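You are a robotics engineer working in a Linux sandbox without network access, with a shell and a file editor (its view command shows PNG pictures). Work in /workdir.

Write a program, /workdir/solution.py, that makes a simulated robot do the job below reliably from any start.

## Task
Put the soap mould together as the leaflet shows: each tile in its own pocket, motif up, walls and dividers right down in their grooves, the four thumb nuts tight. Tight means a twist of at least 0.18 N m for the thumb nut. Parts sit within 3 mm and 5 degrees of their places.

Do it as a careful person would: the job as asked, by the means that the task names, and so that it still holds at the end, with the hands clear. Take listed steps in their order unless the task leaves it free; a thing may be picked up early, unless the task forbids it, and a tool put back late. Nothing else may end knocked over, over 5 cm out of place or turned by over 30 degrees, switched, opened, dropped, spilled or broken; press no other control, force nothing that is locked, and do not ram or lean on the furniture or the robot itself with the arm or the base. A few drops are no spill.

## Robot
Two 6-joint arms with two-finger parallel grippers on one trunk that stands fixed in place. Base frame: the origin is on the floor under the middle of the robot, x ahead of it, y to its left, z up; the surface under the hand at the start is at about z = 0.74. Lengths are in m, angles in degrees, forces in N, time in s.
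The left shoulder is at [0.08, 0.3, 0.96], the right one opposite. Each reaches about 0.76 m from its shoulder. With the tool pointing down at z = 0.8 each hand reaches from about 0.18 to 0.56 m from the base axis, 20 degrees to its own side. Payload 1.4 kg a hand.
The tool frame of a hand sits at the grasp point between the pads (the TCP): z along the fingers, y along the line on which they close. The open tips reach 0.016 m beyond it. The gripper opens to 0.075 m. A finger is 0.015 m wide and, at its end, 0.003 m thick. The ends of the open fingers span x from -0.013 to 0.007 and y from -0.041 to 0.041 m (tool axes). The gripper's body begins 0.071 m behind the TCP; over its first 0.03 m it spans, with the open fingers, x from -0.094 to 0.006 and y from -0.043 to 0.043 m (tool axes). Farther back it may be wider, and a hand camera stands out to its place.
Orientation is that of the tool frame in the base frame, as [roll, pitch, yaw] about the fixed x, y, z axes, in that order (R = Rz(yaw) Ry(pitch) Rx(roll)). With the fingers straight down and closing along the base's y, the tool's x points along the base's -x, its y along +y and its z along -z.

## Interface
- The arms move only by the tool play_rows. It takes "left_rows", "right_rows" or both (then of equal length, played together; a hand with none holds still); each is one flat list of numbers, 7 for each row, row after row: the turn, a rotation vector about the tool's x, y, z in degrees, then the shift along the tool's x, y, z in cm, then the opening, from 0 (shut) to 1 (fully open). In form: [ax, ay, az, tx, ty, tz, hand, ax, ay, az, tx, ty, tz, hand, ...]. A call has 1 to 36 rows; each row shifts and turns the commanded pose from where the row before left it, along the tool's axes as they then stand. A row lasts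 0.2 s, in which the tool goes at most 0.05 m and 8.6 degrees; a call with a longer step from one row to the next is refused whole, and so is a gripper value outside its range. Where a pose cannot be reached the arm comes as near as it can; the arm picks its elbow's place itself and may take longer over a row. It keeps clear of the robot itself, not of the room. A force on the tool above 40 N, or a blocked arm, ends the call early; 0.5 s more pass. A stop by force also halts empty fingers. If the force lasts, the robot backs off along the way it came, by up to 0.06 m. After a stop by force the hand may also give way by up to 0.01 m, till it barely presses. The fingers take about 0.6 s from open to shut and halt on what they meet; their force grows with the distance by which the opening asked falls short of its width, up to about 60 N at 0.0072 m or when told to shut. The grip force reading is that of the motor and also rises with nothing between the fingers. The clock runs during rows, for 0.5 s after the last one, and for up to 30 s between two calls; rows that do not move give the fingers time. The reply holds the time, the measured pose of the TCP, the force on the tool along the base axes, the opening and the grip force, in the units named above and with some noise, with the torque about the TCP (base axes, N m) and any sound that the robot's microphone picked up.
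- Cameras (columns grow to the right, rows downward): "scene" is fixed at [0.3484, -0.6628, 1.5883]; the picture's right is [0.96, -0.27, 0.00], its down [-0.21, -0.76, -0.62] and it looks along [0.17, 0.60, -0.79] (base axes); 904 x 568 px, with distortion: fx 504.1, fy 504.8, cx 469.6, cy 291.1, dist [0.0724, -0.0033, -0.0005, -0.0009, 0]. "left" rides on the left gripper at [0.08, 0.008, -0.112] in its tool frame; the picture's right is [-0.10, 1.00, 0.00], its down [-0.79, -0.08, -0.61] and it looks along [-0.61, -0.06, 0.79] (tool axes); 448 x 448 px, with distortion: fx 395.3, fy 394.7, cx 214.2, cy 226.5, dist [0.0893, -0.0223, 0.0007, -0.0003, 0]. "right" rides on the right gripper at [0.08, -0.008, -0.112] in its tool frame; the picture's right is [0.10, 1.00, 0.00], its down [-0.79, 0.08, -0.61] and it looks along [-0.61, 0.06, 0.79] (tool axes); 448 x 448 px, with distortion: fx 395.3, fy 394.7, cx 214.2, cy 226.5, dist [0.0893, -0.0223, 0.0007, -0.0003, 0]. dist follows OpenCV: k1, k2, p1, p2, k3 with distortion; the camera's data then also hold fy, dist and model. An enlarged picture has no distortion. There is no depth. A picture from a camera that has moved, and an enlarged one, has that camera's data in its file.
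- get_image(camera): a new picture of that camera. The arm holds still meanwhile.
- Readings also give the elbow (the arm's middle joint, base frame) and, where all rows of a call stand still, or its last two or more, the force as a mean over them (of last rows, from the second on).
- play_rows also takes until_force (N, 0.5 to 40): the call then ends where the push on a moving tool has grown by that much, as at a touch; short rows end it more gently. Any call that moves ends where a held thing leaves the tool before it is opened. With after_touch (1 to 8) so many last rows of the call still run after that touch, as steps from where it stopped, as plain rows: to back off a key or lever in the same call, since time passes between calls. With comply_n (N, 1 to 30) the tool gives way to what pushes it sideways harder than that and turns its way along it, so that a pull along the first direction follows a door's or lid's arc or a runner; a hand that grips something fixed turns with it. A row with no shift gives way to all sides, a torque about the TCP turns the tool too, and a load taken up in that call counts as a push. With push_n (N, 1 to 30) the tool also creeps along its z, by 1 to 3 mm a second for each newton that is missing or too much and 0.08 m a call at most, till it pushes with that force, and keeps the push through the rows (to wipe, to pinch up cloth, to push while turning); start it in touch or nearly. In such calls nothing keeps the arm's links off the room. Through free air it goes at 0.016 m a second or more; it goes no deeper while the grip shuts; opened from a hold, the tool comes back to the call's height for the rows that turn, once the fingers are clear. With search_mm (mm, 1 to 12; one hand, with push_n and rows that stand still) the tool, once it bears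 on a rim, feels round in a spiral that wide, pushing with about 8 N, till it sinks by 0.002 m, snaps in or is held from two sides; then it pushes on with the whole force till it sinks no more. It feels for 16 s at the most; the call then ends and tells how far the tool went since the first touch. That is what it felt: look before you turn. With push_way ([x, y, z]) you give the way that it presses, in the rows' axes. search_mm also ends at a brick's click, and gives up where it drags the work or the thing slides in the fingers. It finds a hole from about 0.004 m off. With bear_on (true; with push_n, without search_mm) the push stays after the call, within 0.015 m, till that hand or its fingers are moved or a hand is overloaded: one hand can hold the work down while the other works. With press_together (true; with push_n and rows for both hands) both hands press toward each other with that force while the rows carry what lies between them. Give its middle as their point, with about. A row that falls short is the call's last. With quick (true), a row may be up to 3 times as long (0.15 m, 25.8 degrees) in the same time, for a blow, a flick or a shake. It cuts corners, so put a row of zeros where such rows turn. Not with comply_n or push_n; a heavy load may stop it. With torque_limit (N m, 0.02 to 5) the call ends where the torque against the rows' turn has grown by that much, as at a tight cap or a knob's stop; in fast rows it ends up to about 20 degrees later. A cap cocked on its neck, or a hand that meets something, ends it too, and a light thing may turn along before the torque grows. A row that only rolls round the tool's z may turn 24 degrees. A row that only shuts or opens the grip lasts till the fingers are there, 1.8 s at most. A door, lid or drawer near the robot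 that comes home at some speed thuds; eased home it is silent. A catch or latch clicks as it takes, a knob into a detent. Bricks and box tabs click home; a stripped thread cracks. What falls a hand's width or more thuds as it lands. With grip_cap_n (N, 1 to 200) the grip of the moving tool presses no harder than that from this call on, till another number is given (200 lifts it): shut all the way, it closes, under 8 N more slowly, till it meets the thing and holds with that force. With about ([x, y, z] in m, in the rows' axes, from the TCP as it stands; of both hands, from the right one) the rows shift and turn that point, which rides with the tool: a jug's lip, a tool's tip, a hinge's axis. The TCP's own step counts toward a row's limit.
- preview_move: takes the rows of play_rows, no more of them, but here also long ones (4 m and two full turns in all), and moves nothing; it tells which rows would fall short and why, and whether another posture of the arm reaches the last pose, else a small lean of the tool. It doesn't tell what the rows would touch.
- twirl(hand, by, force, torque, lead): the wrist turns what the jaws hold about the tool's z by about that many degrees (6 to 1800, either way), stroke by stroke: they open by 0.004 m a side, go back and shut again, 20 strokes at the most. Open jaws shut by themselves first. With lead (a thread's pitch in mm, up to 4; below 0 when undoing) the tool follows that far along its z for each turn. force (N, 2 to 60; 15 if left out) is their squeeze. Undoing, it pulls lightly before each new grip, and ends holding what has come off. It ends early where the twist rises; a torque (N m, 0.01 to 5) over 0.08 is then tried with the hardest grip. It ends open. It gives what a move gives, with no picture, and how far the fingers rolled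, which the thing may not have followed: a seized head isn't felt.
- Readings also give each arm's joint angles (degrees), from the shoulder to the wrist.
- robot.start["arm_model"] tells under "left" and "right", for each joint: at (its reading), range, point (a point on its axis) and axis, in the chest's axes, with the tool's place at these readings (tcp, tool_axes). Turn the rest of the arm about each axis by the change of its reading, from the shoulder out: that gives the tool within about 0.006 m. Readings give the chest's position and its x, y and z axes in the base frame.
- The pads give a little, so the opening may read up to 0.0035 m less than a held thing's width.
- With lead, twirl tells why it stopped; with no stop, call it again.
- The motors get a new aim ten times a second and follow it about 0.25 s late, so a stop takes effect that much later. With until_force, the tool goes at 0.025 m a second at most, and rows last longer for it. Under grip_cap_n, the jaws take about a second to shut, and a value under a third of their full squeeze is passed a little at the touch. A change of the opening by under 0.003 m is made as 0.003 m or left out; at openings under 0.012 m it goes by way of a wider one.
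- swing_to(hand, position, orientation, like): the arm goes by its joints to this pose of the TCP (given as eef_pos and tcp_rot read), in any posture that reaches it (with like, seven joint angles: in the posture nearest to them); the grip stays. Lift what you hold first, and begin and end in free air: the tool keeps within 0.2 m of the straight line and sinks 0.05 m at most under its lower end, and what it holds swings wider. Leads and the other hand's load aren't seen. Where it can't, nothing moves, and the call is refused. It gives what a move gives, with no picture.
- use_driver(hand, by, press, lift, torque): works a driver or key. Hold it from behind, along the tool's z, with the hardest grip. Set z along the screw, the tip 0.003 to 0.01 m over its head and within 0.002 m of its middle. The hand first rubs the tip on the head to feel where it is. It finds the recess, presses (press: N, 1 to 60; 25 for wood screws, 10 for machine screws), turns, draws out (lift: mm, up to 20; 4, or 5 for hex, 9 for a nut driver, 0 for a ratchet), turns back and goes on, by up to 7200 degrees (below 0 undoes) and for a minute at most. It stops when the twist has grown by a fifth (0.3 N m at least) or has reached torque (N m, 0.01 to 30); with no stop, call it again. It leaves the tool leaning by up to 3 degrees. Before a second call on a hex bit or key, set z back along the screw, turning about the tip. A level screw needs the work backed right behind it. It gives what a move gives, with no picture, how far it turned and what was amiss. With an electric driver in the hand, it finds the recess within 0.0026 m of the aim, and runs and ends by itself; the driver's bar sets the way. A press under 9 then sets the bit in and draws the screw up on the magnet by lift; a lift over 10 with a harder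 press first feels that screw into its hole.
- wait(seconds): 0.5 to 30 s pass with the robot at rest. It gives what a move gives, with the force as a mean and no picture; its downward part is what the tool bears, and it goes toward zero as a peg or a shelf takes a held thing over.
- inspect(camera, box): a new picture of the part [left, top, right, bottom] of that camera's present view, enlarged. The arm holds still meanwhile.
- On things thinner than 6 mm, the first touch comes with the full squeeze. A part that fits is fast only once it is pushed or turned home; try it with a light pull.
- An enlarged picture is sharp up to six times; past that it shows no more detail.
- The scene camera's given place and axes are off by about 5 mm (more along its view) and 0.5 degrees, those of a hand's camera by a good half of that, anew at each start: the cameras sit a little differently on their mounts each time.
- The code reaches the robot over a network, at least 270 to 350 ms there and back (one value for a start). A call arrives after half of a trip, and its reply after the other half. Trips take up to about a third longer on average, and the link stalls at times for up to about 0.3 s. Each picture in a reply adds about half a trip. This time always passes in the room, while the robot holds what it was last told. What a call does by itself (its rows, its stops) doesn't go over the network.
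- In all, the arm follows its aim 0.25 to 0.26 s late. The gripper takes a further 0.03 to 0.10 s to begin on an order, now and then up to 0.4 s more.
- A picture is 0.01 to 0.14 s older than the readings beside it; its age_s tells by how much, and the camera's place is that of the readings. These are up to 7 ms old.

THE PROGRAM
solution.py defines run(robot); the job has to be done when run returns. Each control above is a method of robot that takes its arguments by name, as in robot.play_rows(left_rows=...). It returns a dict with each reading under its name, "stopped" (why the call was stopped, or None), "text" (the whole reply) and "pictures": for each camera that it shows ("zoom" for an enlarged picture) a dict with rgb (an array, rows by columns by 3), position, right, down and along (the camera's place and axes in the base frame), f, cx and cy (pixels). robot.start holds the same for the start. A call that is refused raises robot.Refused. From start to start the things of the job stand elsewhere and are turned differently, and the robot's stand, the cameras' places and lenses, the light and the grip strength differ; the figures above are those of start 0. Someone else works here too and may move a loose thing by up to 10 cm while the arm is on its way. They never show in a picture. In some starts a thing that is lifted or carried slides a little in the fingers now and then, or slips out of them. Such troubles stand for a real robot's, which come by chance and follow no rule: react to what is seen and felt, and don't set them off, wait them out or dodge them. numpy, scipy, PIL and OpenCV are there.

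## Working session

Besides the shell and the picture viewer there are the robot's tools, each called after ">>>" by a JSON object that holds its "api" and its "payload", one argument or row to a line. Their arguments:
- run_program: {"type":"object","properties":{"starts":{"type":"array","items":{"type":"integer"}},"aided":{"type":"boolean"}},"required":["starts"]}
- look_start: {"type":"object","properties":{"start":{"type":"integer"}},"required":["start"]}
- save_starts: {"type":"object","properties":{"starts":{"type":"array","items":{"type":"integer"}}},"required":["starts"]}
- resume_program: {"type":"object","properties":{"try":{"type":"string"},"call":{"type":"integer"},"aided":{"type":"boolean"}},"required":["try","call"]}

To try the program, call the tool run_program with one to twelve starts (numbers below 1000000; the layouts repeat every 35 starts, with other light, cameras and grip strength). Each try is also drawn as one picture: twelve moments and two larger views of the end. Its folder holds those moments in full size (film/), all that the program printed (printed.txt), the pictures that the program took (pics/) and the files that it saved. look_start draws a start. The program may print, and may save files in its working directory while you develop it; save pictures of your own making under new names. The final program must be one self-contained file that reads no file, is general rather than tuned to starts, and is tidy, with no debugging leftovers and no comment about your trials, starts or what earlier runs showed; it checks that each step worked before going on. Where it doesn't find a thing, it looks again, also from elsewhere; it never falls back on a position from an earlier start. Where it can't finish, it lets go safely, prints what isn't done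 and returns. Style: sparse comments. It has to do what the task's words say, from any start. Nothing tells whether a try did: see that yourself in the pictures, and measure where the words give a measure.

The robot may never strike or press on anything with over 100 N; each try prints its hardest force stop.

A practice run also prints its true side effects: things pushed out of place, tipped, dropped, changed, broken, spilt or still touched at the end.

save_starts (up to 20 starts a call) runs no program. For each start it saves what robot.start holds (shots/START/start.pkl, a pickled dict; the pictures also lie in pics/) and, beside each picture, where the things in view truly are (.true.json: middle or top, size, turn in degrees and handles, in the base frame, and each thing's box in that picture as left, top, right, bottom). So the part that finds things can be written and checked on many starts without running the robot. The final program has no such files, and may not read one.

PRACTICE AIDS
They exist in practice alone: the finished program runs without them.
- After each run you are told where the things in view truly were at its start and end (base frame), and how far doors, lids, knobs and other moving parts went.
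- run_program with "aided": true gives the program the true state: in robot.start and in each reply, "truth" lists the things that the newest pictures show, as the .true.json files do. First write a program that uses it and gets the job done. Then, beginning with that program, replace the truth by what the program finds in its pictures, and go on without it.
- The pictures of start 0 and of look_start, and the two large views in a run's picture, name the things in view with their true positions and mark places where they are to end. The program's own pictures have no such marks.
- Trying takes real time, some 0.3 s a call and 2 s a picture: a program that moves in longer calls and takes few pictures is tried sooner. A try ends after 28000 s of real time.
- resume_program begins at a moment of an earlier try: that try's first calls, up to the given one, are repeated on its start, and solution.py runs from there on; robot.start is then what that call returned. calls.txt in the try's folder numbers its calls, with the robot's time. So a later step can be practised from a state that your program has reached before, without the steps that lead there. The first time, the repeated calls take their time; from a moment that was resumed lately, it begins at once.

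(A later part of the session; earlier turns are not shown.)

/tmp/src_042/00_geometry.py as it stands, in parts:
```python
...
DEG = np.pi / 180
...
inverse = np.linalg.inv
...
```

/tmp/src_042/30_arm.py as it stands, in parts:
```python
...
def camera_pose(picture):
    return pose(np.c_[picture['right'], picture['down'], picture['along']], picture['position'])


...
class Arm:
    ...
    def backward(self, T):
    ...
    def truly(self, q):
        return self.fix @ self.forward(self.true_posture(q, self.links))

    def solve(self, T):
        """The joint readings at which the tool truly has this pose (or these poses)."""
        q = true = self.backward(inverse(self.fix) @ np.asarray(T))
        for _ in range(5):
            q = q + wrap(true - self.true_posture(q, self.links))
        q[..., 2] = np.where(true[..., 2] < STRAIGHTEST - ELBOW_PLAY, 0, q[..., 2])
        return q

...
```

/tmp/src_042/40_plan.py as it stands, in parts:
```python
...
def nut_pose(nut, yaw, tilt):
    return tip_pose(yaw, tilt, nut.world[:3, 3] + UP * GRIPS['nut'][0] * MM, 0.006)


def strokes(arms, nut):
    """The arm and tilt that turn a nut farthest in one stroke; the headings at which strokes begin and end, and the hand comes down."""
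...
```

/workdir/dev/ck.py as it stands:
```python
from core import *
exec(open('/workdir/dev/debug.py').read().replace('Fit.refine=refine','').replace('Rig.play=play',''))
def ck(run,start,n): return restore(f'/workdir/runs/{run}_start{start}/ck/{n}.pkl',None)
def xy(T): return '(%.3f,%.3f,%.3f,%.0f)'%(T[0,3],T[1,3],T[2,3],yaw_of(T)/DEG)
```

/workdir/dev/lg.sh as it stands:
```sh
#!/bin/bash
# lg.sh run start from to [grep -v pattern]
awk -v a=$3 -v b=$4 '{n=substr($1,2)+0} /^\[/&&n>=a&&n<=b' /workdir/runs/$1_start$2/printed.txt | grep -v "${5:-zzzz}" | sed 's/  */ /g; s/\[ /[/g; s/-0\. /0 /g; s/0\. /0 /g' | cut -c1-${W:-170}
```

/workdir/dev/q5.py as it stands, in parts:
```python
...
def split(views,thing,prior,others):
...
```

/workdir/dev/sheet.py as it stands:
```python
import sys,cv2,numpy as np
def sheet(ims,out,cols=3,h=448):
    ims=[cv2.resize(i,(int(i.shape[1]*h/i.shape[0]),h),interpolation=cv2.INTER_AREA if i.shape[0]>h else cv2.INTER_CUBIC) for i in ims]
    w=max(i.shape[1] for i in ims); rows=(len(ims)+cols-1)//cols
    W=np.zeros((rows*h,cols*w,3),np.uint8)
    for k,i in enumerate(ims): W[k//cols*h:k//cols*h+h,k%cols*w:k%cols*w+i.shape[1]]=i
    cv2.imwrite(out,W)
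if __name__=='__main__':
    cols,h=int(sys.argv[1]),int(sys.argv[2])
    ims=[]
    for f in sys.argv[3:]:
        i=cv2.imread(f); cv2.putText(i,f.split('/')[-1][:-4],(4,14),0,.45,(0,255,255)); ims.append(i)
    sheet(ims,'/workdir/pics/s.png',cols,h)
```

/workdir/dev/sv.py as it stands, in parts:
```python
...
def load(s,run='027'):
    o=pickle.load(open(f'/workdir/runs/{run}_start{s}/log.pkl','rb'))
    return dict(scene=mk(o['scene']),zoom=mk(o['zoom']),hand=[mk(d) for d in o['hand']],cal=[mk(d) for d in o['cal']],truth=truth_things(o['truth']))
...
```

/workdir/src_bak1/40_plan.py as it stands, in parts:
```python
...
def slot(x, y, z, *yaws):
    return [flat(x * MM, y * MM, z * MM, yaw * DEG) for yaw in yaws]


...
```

View /workdir/runs/042_start110/film.png

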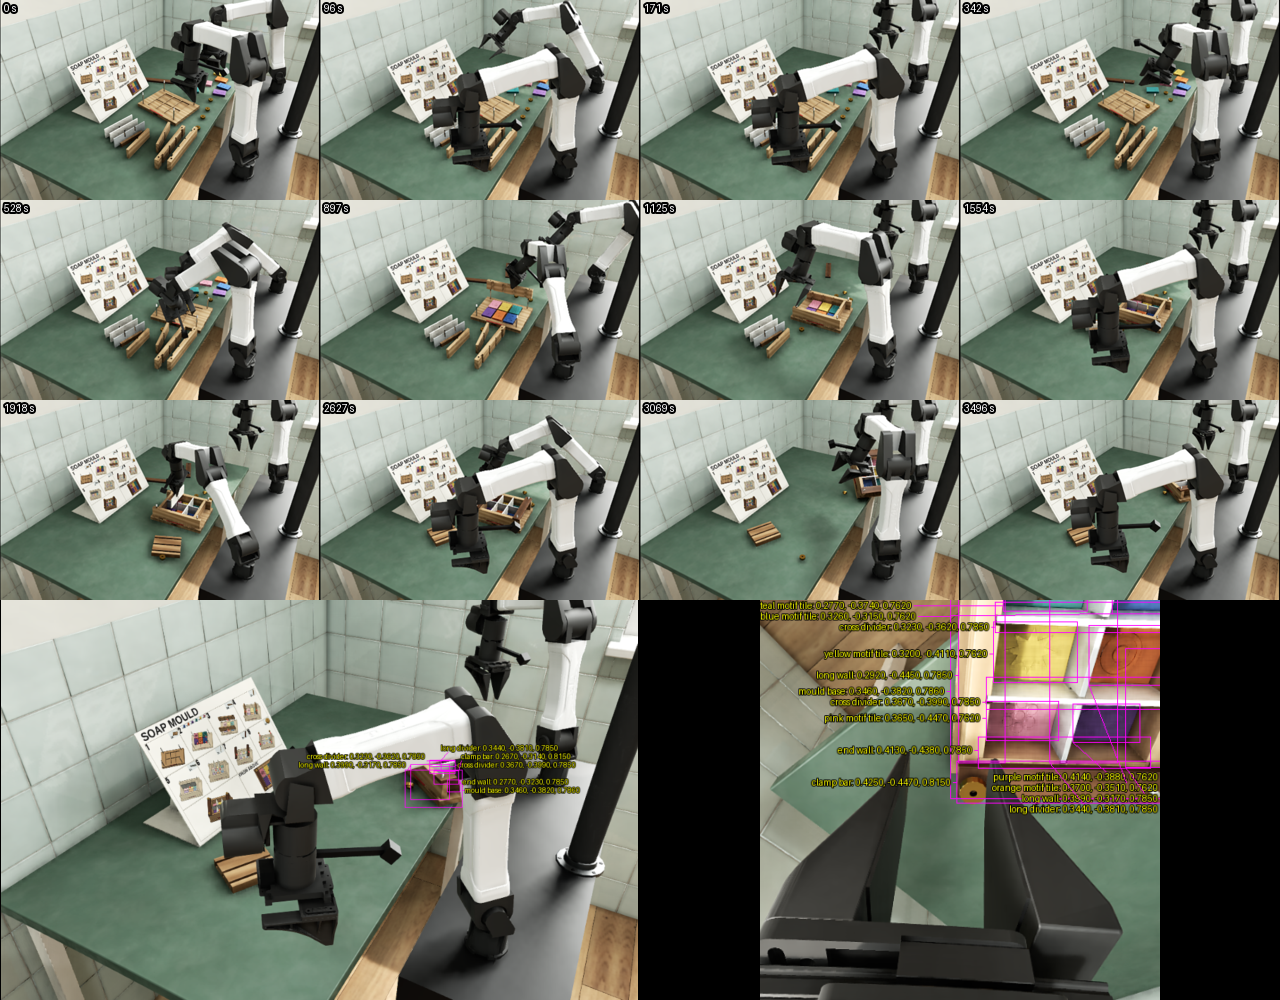

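```bash
cd /workdir; W=130 bash dev/lg.sh 042 110 1010 1420 "fit watch\|fit sight\|TEXT\|misfit\|twist\|follow_nut 0\|play " | sed 's/ [0-9]*s\]/]/' | awk '{k=$0; sub(/^\[[0-9]+\] /,"",k); if(k!=p) print; p=k}' | grep -v "> recover\|> search\|> bring\|> draw_near" | head -70
```

```text
[1014] found rack(0.592,0.210,0.740,56) LOST []
[1014] > return_rack
[1014] > slide left rack(0.592,0.210,0.740,56) (-0.016,0.022,0.036,12) (0.098,-0.177,0.000,21) 
[1023] > lose rack(0.581,0.230,0.740,77)
[1023] !! in slide the rack is not where it was
[1030] found rack(0.589,0.214,0.740,-124) LOST []
[1030] > return_rack
[1030] > slide left rack(0.589,0.214,0.740,-124) (0.012,-0.011,0.036,-165) (0.080,-0.126,0.000,15) 
[1039] > slide right rack(0.604,0.222,0.740,-121) (0.047,-0.038,0.032,86) (0.039,-0.117,0.000,12) 
[1051] > pick right bar(0.695,-0.287,0.740,-163) cost 4.8 lean 0 tilt 40 at 9 open 52
[1062] > place right slot bar (-0.104,0.000,0.070,90)
[1082] > return_rack
[1082] > pick right bar(0.597,-0.505,0.740,113) cost 3.7 lean 0 tilt 30 at 22 open 52
[1095] > place right slot bar (0.104,0.000,0.070,90)
[1096] DROPPED bar (0.600,-0.483,0.825,117)
[1097] !! in place the bar slipped out of the fingers
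[1097] > lose bar(0.598,-0.482,0.823,117)
[1104] found bar(0.597,-0.505,0.740,-68) LOST []
[1104] > return_rack
[1104] > scrutinise bar(0.597,-0.505,0.740,-68)
[1104] > pick right bar(0.597,-0.505,0.740,-68) cost 4.2 lean 0 tilt 35 at 7 open 52
[1113] > place right slot bar (0.104,0.000,0.070,-90)
[1133] > return_rack
[1133] > pick right nut(0.340,-0.229,0.740,-0) cost 0.3 lean 0 tilt 15 at -2 open 42
[1143] > place right slot nut (-0.104,0.084,0.086,160)
[1144] DROPPED nut (0.361,-0.220,0.829,-1)
[1145] !! in place the nut slipped out of the fingers
[1145] > lose nut(0.362,-0.220,0.830,-1)
[1152] found nut(0.419,-0.088,0.780,-88) LOST []
[1152] > return_rack
[1152] > scrutinise nut(0.419,-0.088,0.780,-88)
[1162] > stand_up nut(0.413,-0.091,0.781,-87)
[1162] > pick right nut(0.413,-0.091,0.781,-87) cost 0.0 lean 0 tilt 83 at 0 open 33
[1165] > lose nut(0.413,-0.091,0.781,-87)
[1165] !! in pick the nut is not where it was
[1173] found nut(0.317,-0.196,0.740,-0) LOST []
[1173] > return_rack
[1173] > scrutinise nut(0.317,-0.196,0.740,-0)
[1182] > pick right nut(0.424,-0.231,0.740,-9) cost 0.3 lean 0 tilt 15 at -2 open 42
[1192] > place right slot nut (-0.104,0.084,0.086,160)
[1215] > tighten slot nut
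[1285] > lose nut(0.538,-0.123,0.820,-18)
[1285] !! in tighten the nut is not on its stud
[1293] > lose base(0.430,-0.044,0.740,-178)
[1293] found nut(0.547,-0.095,0.820,-0) LOST []
[1293] > arrange
[1293] > pick right nut(0.547,-0.095,0.820,-0) cost 1.5 lean 0 tilt 24 at -3 open 42
[1306] > put_down right (0.536,-0.196,0.740,13)
[1307] STOPPED play_rows stopped in row 7 (right hand): the force on the tool passed its limit at 47 N (the readings are fro
[1307] !! in put_down stopped in row 7 (right hand): the force on the tool passed its limit at 47 N (the readings are from a
[1310] > place right slot nut (-0.104,0.084,0.086,-160)
[1314] > lose base(0.374,-0.034,0.740,-170)
[1314] !! in place the base is not where it should be
[1324] > lose nut(0.317,-0.196,0.755,-0)
[1363] found LOST ['base', 'nut']
[1415] found LOST ['base', 'nut']
```

```bash
cd /workdir; W=140 bash dev/lg.sh 042 110 1205 1293 "TEXT\|play " | sed 's/ [0-9]*s\]/]/' | cut -c1-125 | head -64; W=140 bash dev/lg.sh 042 114 905 975 "TEXT\|play \|fit watch\|fit sight" | sed 's/ [0-9]*s\]/]/' | cut -c1-125 | head -40
```

```text
[1205] fit watch 0.83/782 nut 0.62/99 [0.1 0 -0.1 0 -0.1 0 ]|base 0.92/24 [-0.2 0.1 0 0 0 0 ] [0.3 0 0.3 0 0.1 0 ] [-0.1 -0.1
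[1205] misfit [-1.6 0.5 7. -0.1 0 0.1] xy 1.6 z 7.0..7.0
[1208] fit watch 0.83/776 nut 0.60/98 [0.2 0.1 -0.2 0 -0.1 0 ]|base 0.89/27 [-0.2 0 0 0 0 0 ] [-0.1 -0.1 -0.7 -0.1 0 0 ] [-0.
[1208] misfit [2.2 0.8 4.9 0.2 -0.1 -0.1] xy 2.2 z 4.9..4.9
[1211] fit watch 0.84/769 nut 0.65/98 [-1. -0.4 0.9 -0.2 0.5 0 ]|base 0.98/22 [0.4 -0.1 0 0 0 0 ] [-0.2 0.3 0.2 0.1 0.1 0 ] [
[1211] misfit [-0.3 -0.1 1. -0.3 0.5 0 ] xy 0.3 z 1.0..1.0
[1212] misfit [1.3 1.1 3.5 -0.1 0.3 0.2] xy 1.3 z 3.5..3.5
[1215] fit watch 0.84/790 base 0.84/19 [-1.2 -0.6 0 0 0 0 ] [1.2 -0.6 0.2 -0.1 0.1 0 ] [-1. 0 0 -0.1 -0.1 0 ]
[1215] misfit [0.1 0 0 0.1 -0.5 0 ] xy 0.1 z 0.0..0.0
[1215] > tighten slot nut
[1218] fit follow_nut 0.70/942 base 0.82/59 [-7.7 -1.3 0 0 0 -0.2] [2.1 0.4 3.7 -0.4 0.1 0.2]
[1221] twist True 12 [0.02, -0.02, 0.04] w 23.9 13.0
[1223] fit follow_nut 0.73/775 base 0.89/123 [1.9 0.2 0 0 0 0 ] [0.4 -0.1 0.7 -0.2 0.1 0.1]
[1225] twist True 12 [0.05, 0.0, 0.09] w 24.3 12.8
[1227] fit follow_nut 0.74/793 base 0.91/128 [1.9 0.6 0 0 0 0.1] [-1.1 -0.2 -1.9 0.3 0 -0.2]
[1229] twist True 12 [0.0, -0.03, 0.02] w 25.1 14.5
[1231] fit follow_nut 0.74/805 base 0.92/149 [-0.9 0.6 0 0 0 -0.1] [-0.2 0 -0.3 -0.1 -0.1 0.1]
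[1233] twist True 12 [0.08, 0.05, 0.08] w 24.3 13.7
[1235] fit follow_nut 0.73/803 base 0.91/156 [1. 0.1 0 0 0 -0.1] [-0.3 -0.1 -0.5 0.2 0 -0.1]
[1237] twist True 12 [0.05, 0.02, 0.04] w 24.3 12.1
[1239] fit follow_nut 0.74/797 base 0.92/158 [0.3 0.1 0 0 0 0 ] [-0.1 0 -0.2 -0.1 0 0 ]
[1241] twist True 12 [-0.01, 0.13, 0.05] w 23.9 13.8
[1243] fit follow_nut 0.73/805 base 0.91/166 [-0.4 0.1 0 0 0 0.1] [-0.1 0 -0.2 0 0 0 ]
[1245] twist True 12 [0.03, 0.07, 0.07] w 24.3 12.3
[1247] fit follow_nut 0.74/803 base 0.91/164 [0.4 -0.1 0 0 0 -0.1] [0 0 0 0.1 0 0 ]
[1249] twist True 12 [-0.04, 0.12, 0.07] w 23.9 13.9
[1251] fit follow_nut 0.71/823 base 0.91/166 [0.3 0.2 0 0 0 0 ] [0.4 0 0.7 -0.1 0 0.1]
[1253] twist True 12 [0.0, 0.05, 0.04] w 23.9 12.2
[1255] fit follow_nut 0.70/844 base 0.92/168 [-0.3 0 0 0 0 -0.1] [0.1 0 0.1 0 0 0 ]
[1257] twist True 12 [0.06, -0.11, 0.02] w 23.9 11.0
[1259] fit follow_nut 0.70/842 base 0.91/156 [0.6 0.1 0 0 0 0.1] [-0.1 0 -0.2 0 0 0 ]
[1260] twist True 12 [0.11, -0.01, 0.06] w 24.3 11.7
[1262] fit follow_nut 0.73/789 base 0.91/159 [-0.4 -0.2 0 0 0 -0.1] [0 0 0 0 -0.1 0 ]
[1264] twist True 12 [0.02, 0.14, 0.04] w 23.9 13.0
[1266] fit follow_nut 0.73/789 base 0.92/170 [0.3 0 0 0 0 0 ] [-0.4 0 -0.8 0.1 0 0 ]
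[1268] twist True 12 [0.01, 0.06, 0.05] w 23.9 12.7
[1270] fit follow_nut 0.69/842 base 0.92/173 [-0.5 -0.1 0 0 0 0 ] [0.5 0 0.8 -0.2 0 0.1]
[1273] twist 0.45 [-0.1, -0.37, 0.05] w 23.6 53.6
[1274] twist 0.45 [-0.02, 0.24, 0.0] w 23.6 53.7
[1275] twist 0.45 [0.29, -0.06, 0.06] w 23.6 53.9
[1276] twist 0.45 [-0.05, 0.32, 0.01] w 23.6 53.8
[1279] fit follow_nut 0.70/645 base 0.65/36 [0.1 2.4 0 0 0 0 ] [-0.7 -0.1 -0.8 0 -0.4 0.1]
[1282] twist 0.45 [0.05, -0.08, 0.05] w 0.0 32.3
[1283] twist 0.45 [0.04, -0.01, 0.06] w 0.0 32.9
[1284] twist 0.45 [0.07, -0.01, 0.04] w 0.0 32.4
[1285] twist 0.45 [0.01, -0.02, -0.01] w 0.0 32.4
[1285] > lose nut(0.538,-0.123,0.820,-18)
[1285] !! in tighten the nut is not on its stud
[1285] > recover
[1286] > search
[1293] > lose base(0.430,-0.044,0.740,-178)
[1293] found nut(0.547,-0.095,0.820,-0) LOST []
[1293] > arrange
[1293] > pick right nut(0.547,-0.095,0.820,-0) cost 1.5 lean 0 tilt 24 at -3 open 42
[910] misfit [-5.5 -3.7 11.2 0.3 0.7 -0.5] xy 5.5 z 11.2..11.2
[913] misfit [0 -0.2 10.3 0 -0.1 0.1] xy 0.2 z 10.3..10.3
[916] misfit [-0.1 -0.1 2. 0 0 0 ] xy 0.1 z 2.0..2.0
[917] misfit [0.3 -0.2 1.1 0.1 -0.2 0.1] xy 0.3 z 1.1..1.1
[920] misfit [-0.2 0.2 -0.2 -0.9 0.9 0 ] xy 0.2 z -0.2..-0.2
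[920] > tighten slot nut
[923] fit follow_nut 0.72/286 base 0.00/0 [7.4 4.8 0 0 0 -0.6] [-0.1 0 1. 0 0 0 ]
[926] twist True 12 [0.06, -0.08, 0.05] w 24.5 7.1
[928] fit follow_nut 0.27/470 base 0.08/1 [-3.1 -7.3 0 0 0 2.2] [1. -0.2 1.4 0.2 0.1 -0.1]
[928] > lose base(0.414,-0.036,0.740,-176)
[928] !! in tighten the mould is not where it was
[928] > recover
[929] > search
[937] found base(0.422,-0.030,0.740,-175) pink(0.482,-0.063,0.755,-85) purple(0.475,0.014,0.755,95) yellow(0.426,-0.068,0.755
[937] > tighten slot nut
[939] fit follow_nut 0.70/280 base 0.57/0 [4.9 3.5 0 0 0 -0.1] [0.1 0 0.9 0 -0.1 0 ]
[942] twist True 12 [0.04, -0.1, 0.02] w 24.1 13.8
[944] fit follow_nut 0.73/522 base 0.00/0 [-1.4 1.3 0 0 0 -0.1] [2.5 0.1 4.5 0 -0.3 0 ]
[946] twist True 12 [0.01, -0.04, 0.04] w 24.1 11.7
[948] fit follow_nut 0.60/405 base 0.54/0 [7.2 -2.9 0 0 0 0.4] [-2.7 -0.5 -4.3 0.2 -0.1 -0.1]
[950] twist True 12 [-0.06, -0.13, 0.02] w 0.0 0.1
[950] > lose nut(0.507,0.060,0.825,5)
[950] !! in tighten the nut is not on its stud
[950] > recover
[952] > search
[968] found nut(0.513,0.066,0.829,-174) LOST []
[968] misfit [2.7 -0.3 2.3 0.6 1. -0.2] xy 2.7 z 2.3..2.3
[968] > tighten slot nut
[970] fit follow_nut 0.72/302 base 0.00/0 [5.5 3.5 0 0 0 -0.3] [-0.2 0 0.4 0 0 0 ]
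[973] twist True 12 [0.07, 0.07, 0.02] w 25.2 8.6
[975] fit follow_nut 0.75/525 base 0.00/0 [-3.3 -0.9 0 0 0 0.4] [0.5 0.1 0.9 0.1 -0.3 0 ]
```

```bash
cd /workdir; python dev/sheet.py 3 400 runs/042_start110/fits/1218_* runs/042_start110/fits/1270_* runs/042_start110/fits/1279_* runs/042_start114/fits/0923_* runs/042_start114/fits/0928_* runs/042_start114/fits/0948_*; sed -n '1271,1286p' runs/042_start110/calls.txt | cut -c1-100
```

```text
1271 2618.0 s play_rows
1272 2619.6 s play_rows
1273 2622.0 s play_rows
1274 2624.6 s play_rows
1275 2627.0 s play_rows
1276 2629.4 s play_rows
1277 2630.6 s play_rows
1278 2633.2 s play_rows
1279 2633.5 s get_image
1280 2635.1 s play_rows
1281 2636.7 s play_rows
1282 2639.1 s play_rows
1283 2641.5 s play_rows
1284 2644.1 s play_rows
1285 2646.5 s play_rows
1286 2647.9 s play_rows
```

View /workdir/pics/s.png

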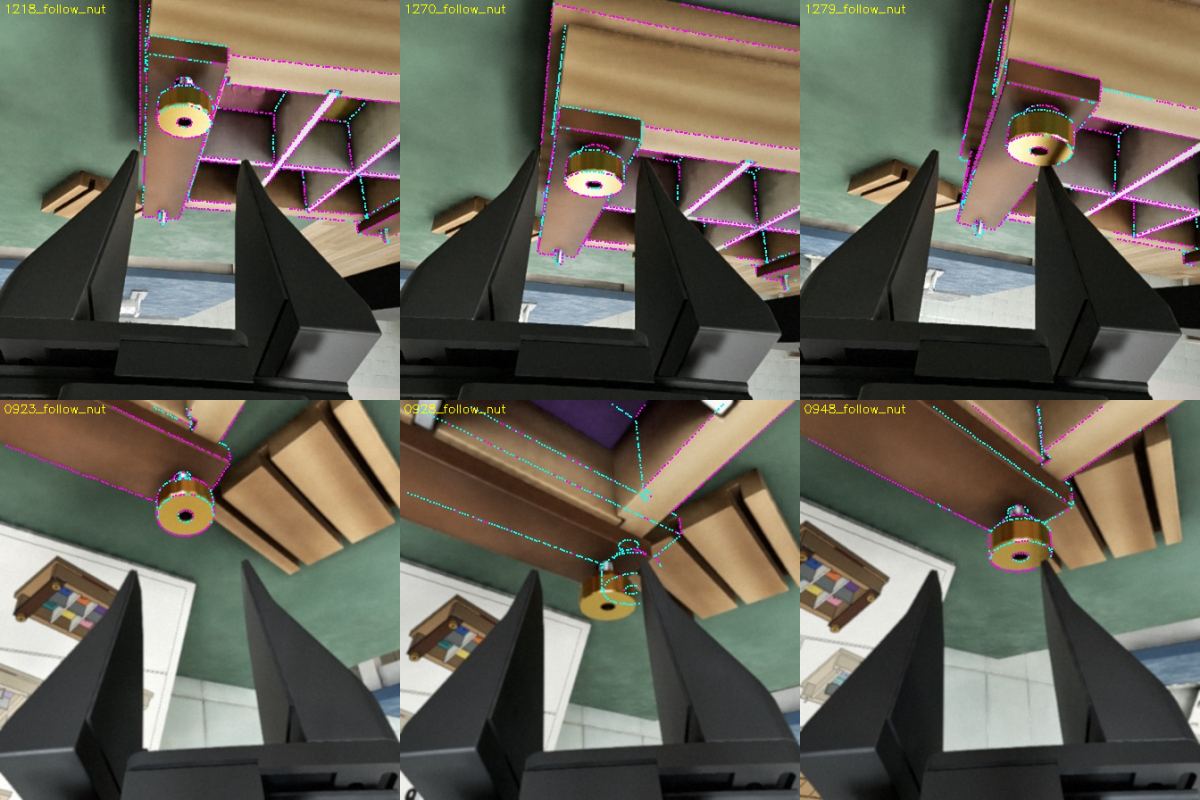

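```bash
cd /workdir/dev; cat > q17.py <<'EOF'
from ck import *
for s,n,a,b in ((110,1215,1216,1280),(114,920,921,950),(112,None,0,0)):
    if n is None: continue
    job=ck('042',s,n); slot=[x for x in job.slots if x.part and not x.done][0]; nut=slot.part
    arm,tilt,first,last,entry=strokes(job.rig.arms,nut)
    print(s,arm.name,xy(nut.world),'tilt',tilt/DEG,'first/last/entry',first/DEG,last/DEG,entry/DEG)
    print((arm.solve([nut_pose(nut,y,tilt) for y in np.linspace(first,last,5)])/DEG).round())
    d=f'/workdir/runs/042_start{s}/'
    calls=[int(l.split()[0]) for l in open(d+'calls.txt') if 'get_image' in l or 'inspect' in l]
    files=sorted(glob.glob(d+'pics/*.json'),key=lambda f:int(f.split('/')[-1].split('_')[0]))[3:]
    for k,f in zip(calls,files):
        if a<=k<=b and arm.name in f:
            T=camera_pose(json.load(open(f)))@inverse(arm.camera.T); q=arm.backward(T)
            print(k,(T[:3,3]*1e3).round(1),(q/DEG).round(1),'true',(arm.truly(q)[:3,3]*1e3).round(1))
EOF
python q17.py
```

```text
110 right (0.534,-0.120,0.826,-17) tilt 22.0 first/last/entry 92.7910395986671 -51.2089604013329 86.7910395986671
[[ 20.  64.  36.  73.  70. -75.]
 [ 21.  55.  54.  52.  78. -37.]
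 [ 22.  52.  59.  45.  91.  -1.]
 [ 24.  55.  53.  52. 104.  34.]
 [ 25.  64.  36.  72. 112.  72.]]
1218 [ 552.8 -106.7  878. ] [ 17.   64.4  29.3  79.4  61.6 -80.1] true [ 536.4 -124.2  875.5]
1223 [ 560.1 -103.2  848.4] [ 17.   64.1  36.9  71.4  61.3 -82.7] true [ 541.9 -121.4  844.7]
1227 [ 560.1 -105.9  852.4] [ 17.   63.3  37.3  71.6  61.9 -82.9] true [ 541.6 -124.1  848.8]
1231 [ 558.3 -109.2  850.4] [ 16.9  64.   36.3  72.9  62.6 -83.1] true [ 540.2 -127.2  846.8]
1235 [ 560.3 -109.   851.4] [ 16.8  62.8  38.5  70.9  62.5 -83.1] true [ 541.4 -127.3  847.6]
1239 [ 557.  -108.8  845.9] [ 16.7  62.8  39.8  70.4  61.7 -83.1] true [ 537.8 -127.2  842.1]
1243 [ 557.7 -110.2  848.4] [ 16.8  63.4  37.8  72.   62.7 -83.2] true [ 539.  -128.4  844.7]
1247 [ 559.9 -109.9  849.2] [ 16.7  62.8  38.9  70.7  62.5 -83. ] true [ 540.9 -128.2  845.4]
1251 [ 555.7 -109.7  846.1] [ 16.8  62.1  41.   69.9  62.3 -82.8] true [ 536.2 -128.1  842.2]
1255 [ 556.1 -109.4  844.7] [ 16.8  62.3  40.9  69.8  62.  -83.1] true [ 536.7 -127.8  840.8]
1259 [ 555.3 -108.   844.9] [ 16.9  62.4  40.6  70.   61.9 -82.9] true [ 535.9 -126.4  841. ]
1262 [ 558.4 -109.8  848. ] [ 16.8  62.5  39.9  70.3  62.4 -83.4] true [ 539.1 -128.2  844.1]
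1266 [ 557.1 -110.1  845.2] [ 16.7  63.2  39.   71.1  62.3 -83.1] true [ 538.2 -128.4  841.5]
1270 [ 557.2 -109.5  844.1] [ 16.8  62.6  40.5  69.8  62.3 -82.9] true [ 537.8 -127.9  840.2]
1279 [567.7 -91.1 850.9] [ 17.2  61.4  42.5  64.3  58.6 -82.1] true [ 547.9 -110.1  846.3]
114 left (0.517,0.061,0.826,5) tilt 22.0 first/last/entry 44.44914976235197 -99.55085023764802 38.44914976235198
[[ 28.  64.  37.  76. 111.  71.]
 [ 27.  53.  58.  54. 102.  33.]
 [ 25.  50.  64.  48.  89.  -2.]
 [ 24.  53.  57.  55.  75. -38.]
 [ 23.  65.  34.  79.  68. -76.]]
923 [518.   77.7 881.8] [ 27.8  62.2  31.7  80.  108.9  63.6] true [515.6  58.7 883. ]
928 [510.9  62.7 850.7] [ 29.2  60.7  41.5  72.9 108.4  71.5] true [508.8  43.4 851.9]
937 [ 425.3   37.3 1042.5] [  46.4   18.5   76.6   65.5  105.3 -110.8] true [ 415.6   18.4 1046.7]
939 [521.3  76.9 879.4] [ 30.8  62.   33.6  80.  119.3  75.7] true [518.5  57.4 881. ]
944 [512.2  70.9 846.6] [ 31.4  65.   35.   80.1 118.1  83.5] true [509.9  51.3 847.5]
948 [523.1  73.2 859.2] [ 31.1  65.1  32.2  80.5 119.9  82.9] true [520.5  53.5 860.7]
```

```bash
cd /workdir; ls runs/042_start110/fits | awk -F_ '$1>=694 && $1<=845' | tr '\n' ' '; python dev/sheet.py 4 300 $(ls runs/042_start110/fits/* | awk -F/ '{n=substr($NF,1,4)+0; if(n==696||n==704||n==707||n==725||n==739||n==747||n==774||n==790||n==815||n==816||n==825||n==845||n==844||n==697||n==724||n==738) print}' | head -12)
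```

```text
0696_sight.jpg 0698_sight.jpg 0703_sight.jpg 0704_sight.jpg 0707_sight.jpg 0725_sight.jpg 0727_sight.jpg 0729_sight.jpg 0738_sight.jpg 0740_sight.jpg 0742_sight.jpg 0747_sight.jpg 0766_sight.jpg 0768_sight.jpg 0773_sight.jpg 0774_sight.jpg 0783_sight.jpg 0785_sight.jpg 0789_sight.jpg 0790_sight.jpg 0801_sight.jpg 0803_sight.jpg 0809_watch.jpg 0813_sight.jpg 0816_sight.jpg 0818_sight.jpg 0824_sight.jpg 0825_sight.jpg 0844_sight.jpg 
```

View /workdir/pics/s.png

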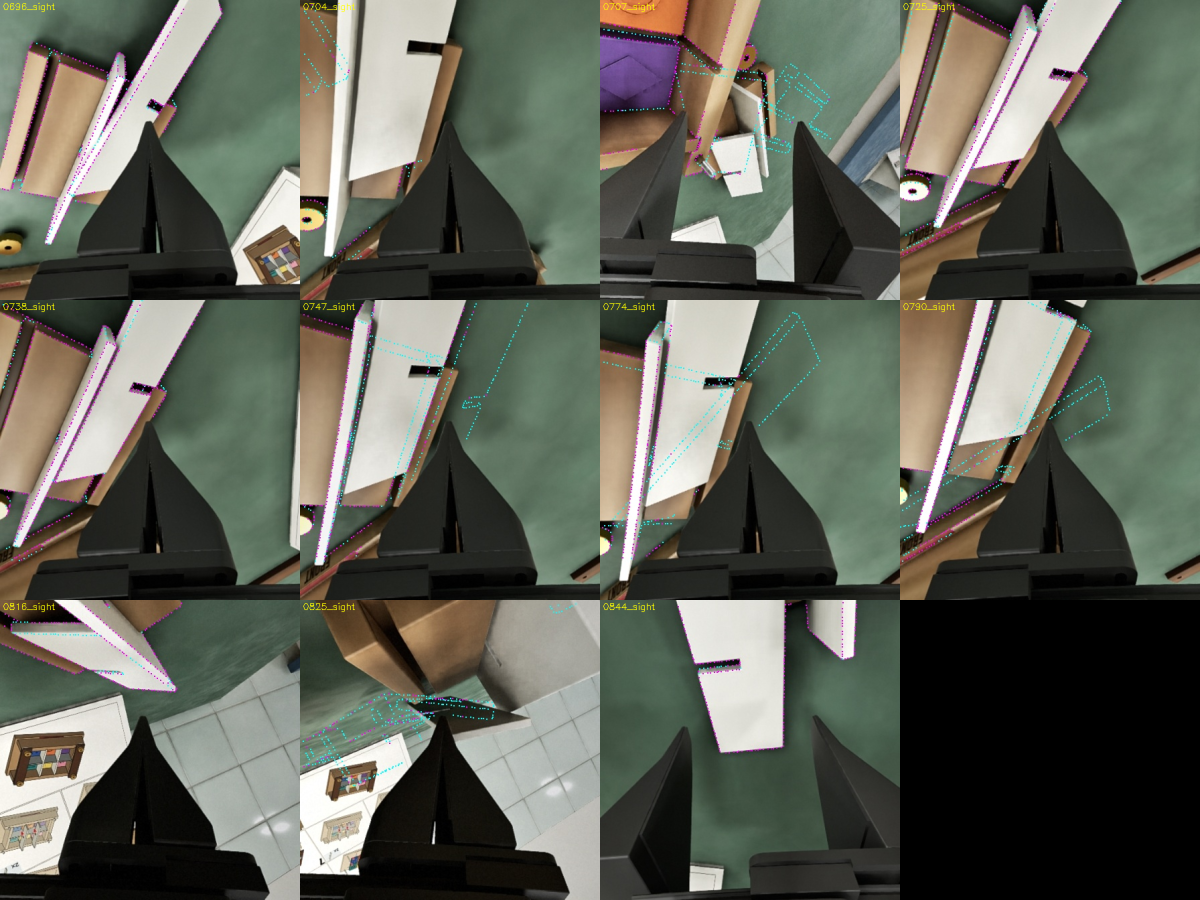

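```bash
cd /workdir; F="fit watch\|TEXT\|twist"; W=150 bash dev/lg.sh 042 109 352 413 "$F" | sed 's/ [0-9]*s\]/]/' | head -40; echo; W=150 bash dev/lg.sh 042 116 590 626 "$F"| sed 's/ [0-9]*s\]/]/' | head -20; echo;  W=150 bash dev/lg.sh 042 99 515 536 "$F"| sed 's/ [0-9]*s\]/]/' | head; echo; W=170 bash dev/lg.sh 042 109 720 740 "$F"| sed 's/ [0-9]*s\]/]/' | head;  W=170 bash dev/lg.sh 042 109 935 1030 "$F\|fit sight\|recover\|return_rack"| sed 's/ [0-9]*s\]/]/' | head -30
```

```text
[352] misfit [-0.7 0.2 67.3 0 0.5 0 ] xy 0.7 z 66.1..68.4
[355] misfit [-0.9 -0.3 56.7 -0.2 0.2 0.1] xy 0.9 z 56.2..57.3
[358] misfit [-1.9 0.6 1.1 -0.1 0.9 -0.2] xy 1.9 z -0.8..3.0
[359] misfit [-0.5 1.6 -1. 0.1 0.6 0 ] xy 1.7 z -2.2..0.3
[362] misfit [-0.6 -0.5 2.6 0.1 0.5 0 ] xy 0.7 z 1.4..3.8
[362] > pick left long wall(0.304,0.290,0.740,90) cost 2.1 lean 0 tilt 25 at 6 open 36
[365] fit sight 0.86/332 base 0.81/52 [0.2 0.2 0 0 0 -0.3]|long wall 0.89/146 [-0.7 -0.4 0 0 0 0.3]|end wall 0.85/99 [2. -0.8 0 0 0 0.2] [0.4 0.2
[367] fit sight 0.86/354 base 0.83/60 [-0.3 0.5 0 0 0 -0.1]|long wall 0.90/144 [0.1 0 0 0 0 0 ]|end wall 0.82/109 [0.6 -0.1 0 0 0 -0.1] [0.4 0.1 
[372] > place left slot long wall (0.000,-0.084,0.020,0)
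[372] !! in place the left arm cannot reach there
[372] > recover
[373] > place left slot long wall (0.000,-0.084,0.020,0)
[373] !! in place the left arm cannot reach there
[373] > recover
[373] > place left slot long wall (0.000,-0.084,0.020,0)
[373] !! in place the left arm cannot reach there
[373] > recover
[373] > put_down left (0.383,0.405,0.740,178) 
[374] DROPPED long wall (0.374,0.356,0.845,114)
[375] !! in put_down the long wall slipped out of the fingers
[375] > recover
[375] > lose long wall(0.375,0.357,0.846,114)
[375] > search
[381] > lose end wall(0.371,0.283,0.740,-91)
[381] > lose end wall(0.440,0.233,0.740,82)
[381] found long wall(0.336,0.322,0.740,99) LOST []
[381] > scrutinise long wall(0.336,0.322,0.740,99)
[381] > scrutinise end wall(0.376,0.282,0.746,-88)
[381] > scrutinise end wall(0.451,0.231,0.746,89)
[381] > pick left long wall(0.336,0.322,0.740,99) cost 1.9 lean 0 tilt 25 at 20 open 36
[383] fit sight 0.82/288 long wall 0.88/175 [-0.8 -1.1 0 0 0 -0.2]|end wall 0.73/113 [0.8 0 0.3 0 0.1 0 ] [0.4 -0.1 0.2 -0.2 0 0.1]
[385] fit sight 0.84/250 long wall 0.93/141 [0.1 0.2 0 0 0 0 ]|end wall 0.73/108 [0.6 0 0.2 0 -0.1 0 ] [0.1 0.1 0 -0.2 0 0.1]
[390] > place left slot long wall (0.000,-0.084,0.020,0)
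[397] misfit [5.1 3.2 73.8 0.6 -1. 0.8] xy 5.3 z 71.5..76.1
[400] misfit [0.3 0.2 75.1 -0.2 0.2 -0.3] xy 0.9 z 74.7..75.6
[403] misfit [-0.6 -0.6 67.5 0.1 0.1 0.2] xy 1.1 z 67.4..67.6
[406] misfit [0.1 0.6 56.1 -0.1 0 0.1] xy 0.9 z 56.0..56.2
[409] misfit [-0.7 -0.6 3.3 -0.2 0.1 0 ] xy 0.7 z 3.1..3.4
[410] misfit [-1.9 -2.3 2.2 -0.5 0.6 -0.2] xy 2.7 z 0.8..3.5
[413] misfit [-0.8 -1.1 -0.2 -0.3 0 -0.3] xy 1.7 z -0.3..-0.1

[591] misfit [-0.1 0.1 34.7 0 0.2 -0.2] xy 0.3 z 34.4..35.0
[594] misfit [0.9 0.5 0.1 0.3 -0.2 0 ] xy 0.9 z -0.2..0.4
[595] misfit [1.2 0.3 -0.5 0.3 -0.2 0 ] xy 1.2 z -0.8..-0.2
[598] misfit [0.8 0.3 1.4 0 1.1 -0.4] xy 0.9 z -0.1..2.9
[598] > draw_near cross divider(0.618,0.204,0.746,-65)
[598] > pick left cross divider(0.618,0.204,0.746,-65) cost 1.7 lean 4 tilt 20 at -23 open 24
[601] fit sight 0.79/305 rack 0.78/218 [-3.7 2.9 0 0 0 -0.1] [-0.3 -0.3 0.2 0.4 0.5 -0.1]
[603] fit sight 0.84/320 rack 0.85/232 [1. -0.4 0 0 0 -0.1] [0.9 0.2 0.5 0.2 0 -0.1]
[605] fit sight 0.85/285 rack 0.86/207 [-0.1 0 0 0 0 0 ] [0.1 0 0.4 0.1 -0.1 0 ]
[605] !! in pick the left arm cannot reach there
[605] > recover
[606] > search
[612] found LOST []
[612] > draw_near cross divider(0.621,0.211,0.746,-65)
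[612] > pick left cross divider(0.621,0.211,0.746,-65) cost 3.9 lean 4 tilt 35 at -26 open 24
[614] fit sight 0.85/305 rack 0.85/217 [4.2 -2.9 0 0 0 -0.3] [0.7 0.3 0.4 0.4 0.3 -0.3]
[616] fit sight 0.81/282 rack 0.80/221 [-0.3 0.2 0 0 0 0 ] [0.7 0 1.3 0.2 0.1 -0.1]
[618] fit sight 0.83/240 rack 0.80/182 [-0.1 -0.2 0 0 0 0 ] [-0.3 0.1 -0.4 0 0 0 ]
[625] > place left slot cross divider (0.029,0.000,0.020,90)
[626] DROPPED cross divider (0.627,0.189,0.838,-63)

[517] misfit [0.7 0 0.3 -0.1 0.1 -0.2] xy 0.7 z 0.2..0.5
[517] > draw_near cross divider(0.600,0.157,0.746,93)
[517] > pick left cross divider(0.600,0.157,0.746,93) cost 3.2 lean -4 tilt 30 at 25 open 24
[520] fit sight 0.76/471 base 0.76/50 [0.6 -0.3 0 0 0 0.2]|rack 0.78/172 [-0.5 -0.7 0 0 0 -0.3] [0.6 0 0.7 0.2 0.2 -0.1]
[522] fit sight 0.78/411 base 0.68/51 [-0.6 0 0 0 0 0.1]|rack 0.81/135 [1. 0 0 0 0 0.2] [-1.7 0.1 -1.4 -0.2 0 0.1]
[524] fit sight 0.79/417 base 0.71/55 [-0.2 0.4 0 0 0 0.1]|rack 0.81/149 [0 -0.1 0 0 0 0 ] [0.1 -0.2 0.3 -0.1 0 0.1]
[529] !! in pick the hand does not get down to the cross divider
[529] > recover
[530] > search
[536] found LOST []

[720] !! in place the nut slipped out of the fingers
[720] > recover
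[720] > lose nut(0.278,-0.042,0.848,-10)
[721] > search
[728] found nut(0.364,-0.018,0.780,-91) LOST []
[728] > return_rack
[728] > scrutinise nut(0.364,-0.018,0.780,-91)
[737] > lose nut(0.340,-0.018,0.777,89)
[737] !! in scrutinise the nut is not where it seemed to be
[737] > recover
[935] fit follow_nut 0.64/634 base 0.53/215 [0.2 -0.1 0 0 0 0 ] [0 0 -0.2 0 -0.1 0 ]
[938] fit follow_nut 0.65/647 base 0.53/223 [0 -0.5 0 0 0 0.1] [0 0 0.2 0 0 0 ]
[941] fit follow_nut 0.64/637 base 0.52/215 [-0.2 0.4 0 0 0 0 ] [0 0 -0.1 0 -0.1 0 ]
[944] fit follow_nut 0.66/643 base 0.53/216 [-0.3 -0.1 0 0 0 0 ] [0 0 0.3 0 0 0 ]
[949] STOPPED play_rows stopped in row 8 (right hand): the torque grew by the amount asked; the commanded pose is now the measured one
[952] > bring nut(0.281,-0.178,0.745,-57) slot nut
[952] > draw_near nut(0.281,-0.178,0.745,-57)
[952] > slide left nut(0.281,-0.178,0.745,-57) (0.001,0.021,0.030,172) (-0.013,0.017,0.000,0) 
[959] play left 8 pos [261.08 -169.85 762.09] off [-0.46 -3.16 -18.87] [-0.4 0.4 0 ] F [1.3, -3.5, -0.8] w 0.0
[961] > lose nut(0.268,-0.161,0.745,-56)
[961] > lose nut(0.268,-0.161,0.745,-56)
[961] !! in slide the nut is not where it was
[962] > search
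[969] found nut(0.287,-0.162,0.745,-134) LOST []
[969] > scrutinise nut(0.287,-0.162,0.745,-134)
[979] > bring nut(0.285,-0.163,0.745,-138) slot nut
[979] > draw_near nut(0.285,-0.163,0.745,-138)
[979] > stand_up nut(0.285,-0.163,0.745,-138)
[979] > pick right nut(0.285,-0.163,0.745,-138) cost 4.9 lean 0 tilt 83 at -0 open 35
[988] > put_down right (0.350,-0.254,0.745,-136)
[993] > lose nut(0.351,-0.254,0.745,-136)
[993] > search
[1000] found nut(0.352,-0.255,0.745,-126) LOST []
[1000] > scrutinise nut(0.352,-0.255,0.745,-126)
[1009] > bring nut(0.350,-0.255,0.745,-127) slot nut
[1009] > draw_near nut(0.350,-0.255,0.745,-127)
[1009] > stand_up nut(0.350,-0.255,0.745,-127)
[1009] > pick right nut(0.350,-0.255,0.745,-127) cost 1.2 lean 0 tilt 33 at 0 open 42
[1020] > put_down right (0.380,-0.263,0.740,-135)
[1026] > pick right nut(0.380,-0.263,0.740,-135) cost 2.4 lean 0 tilt 35 at 4 open 42
```

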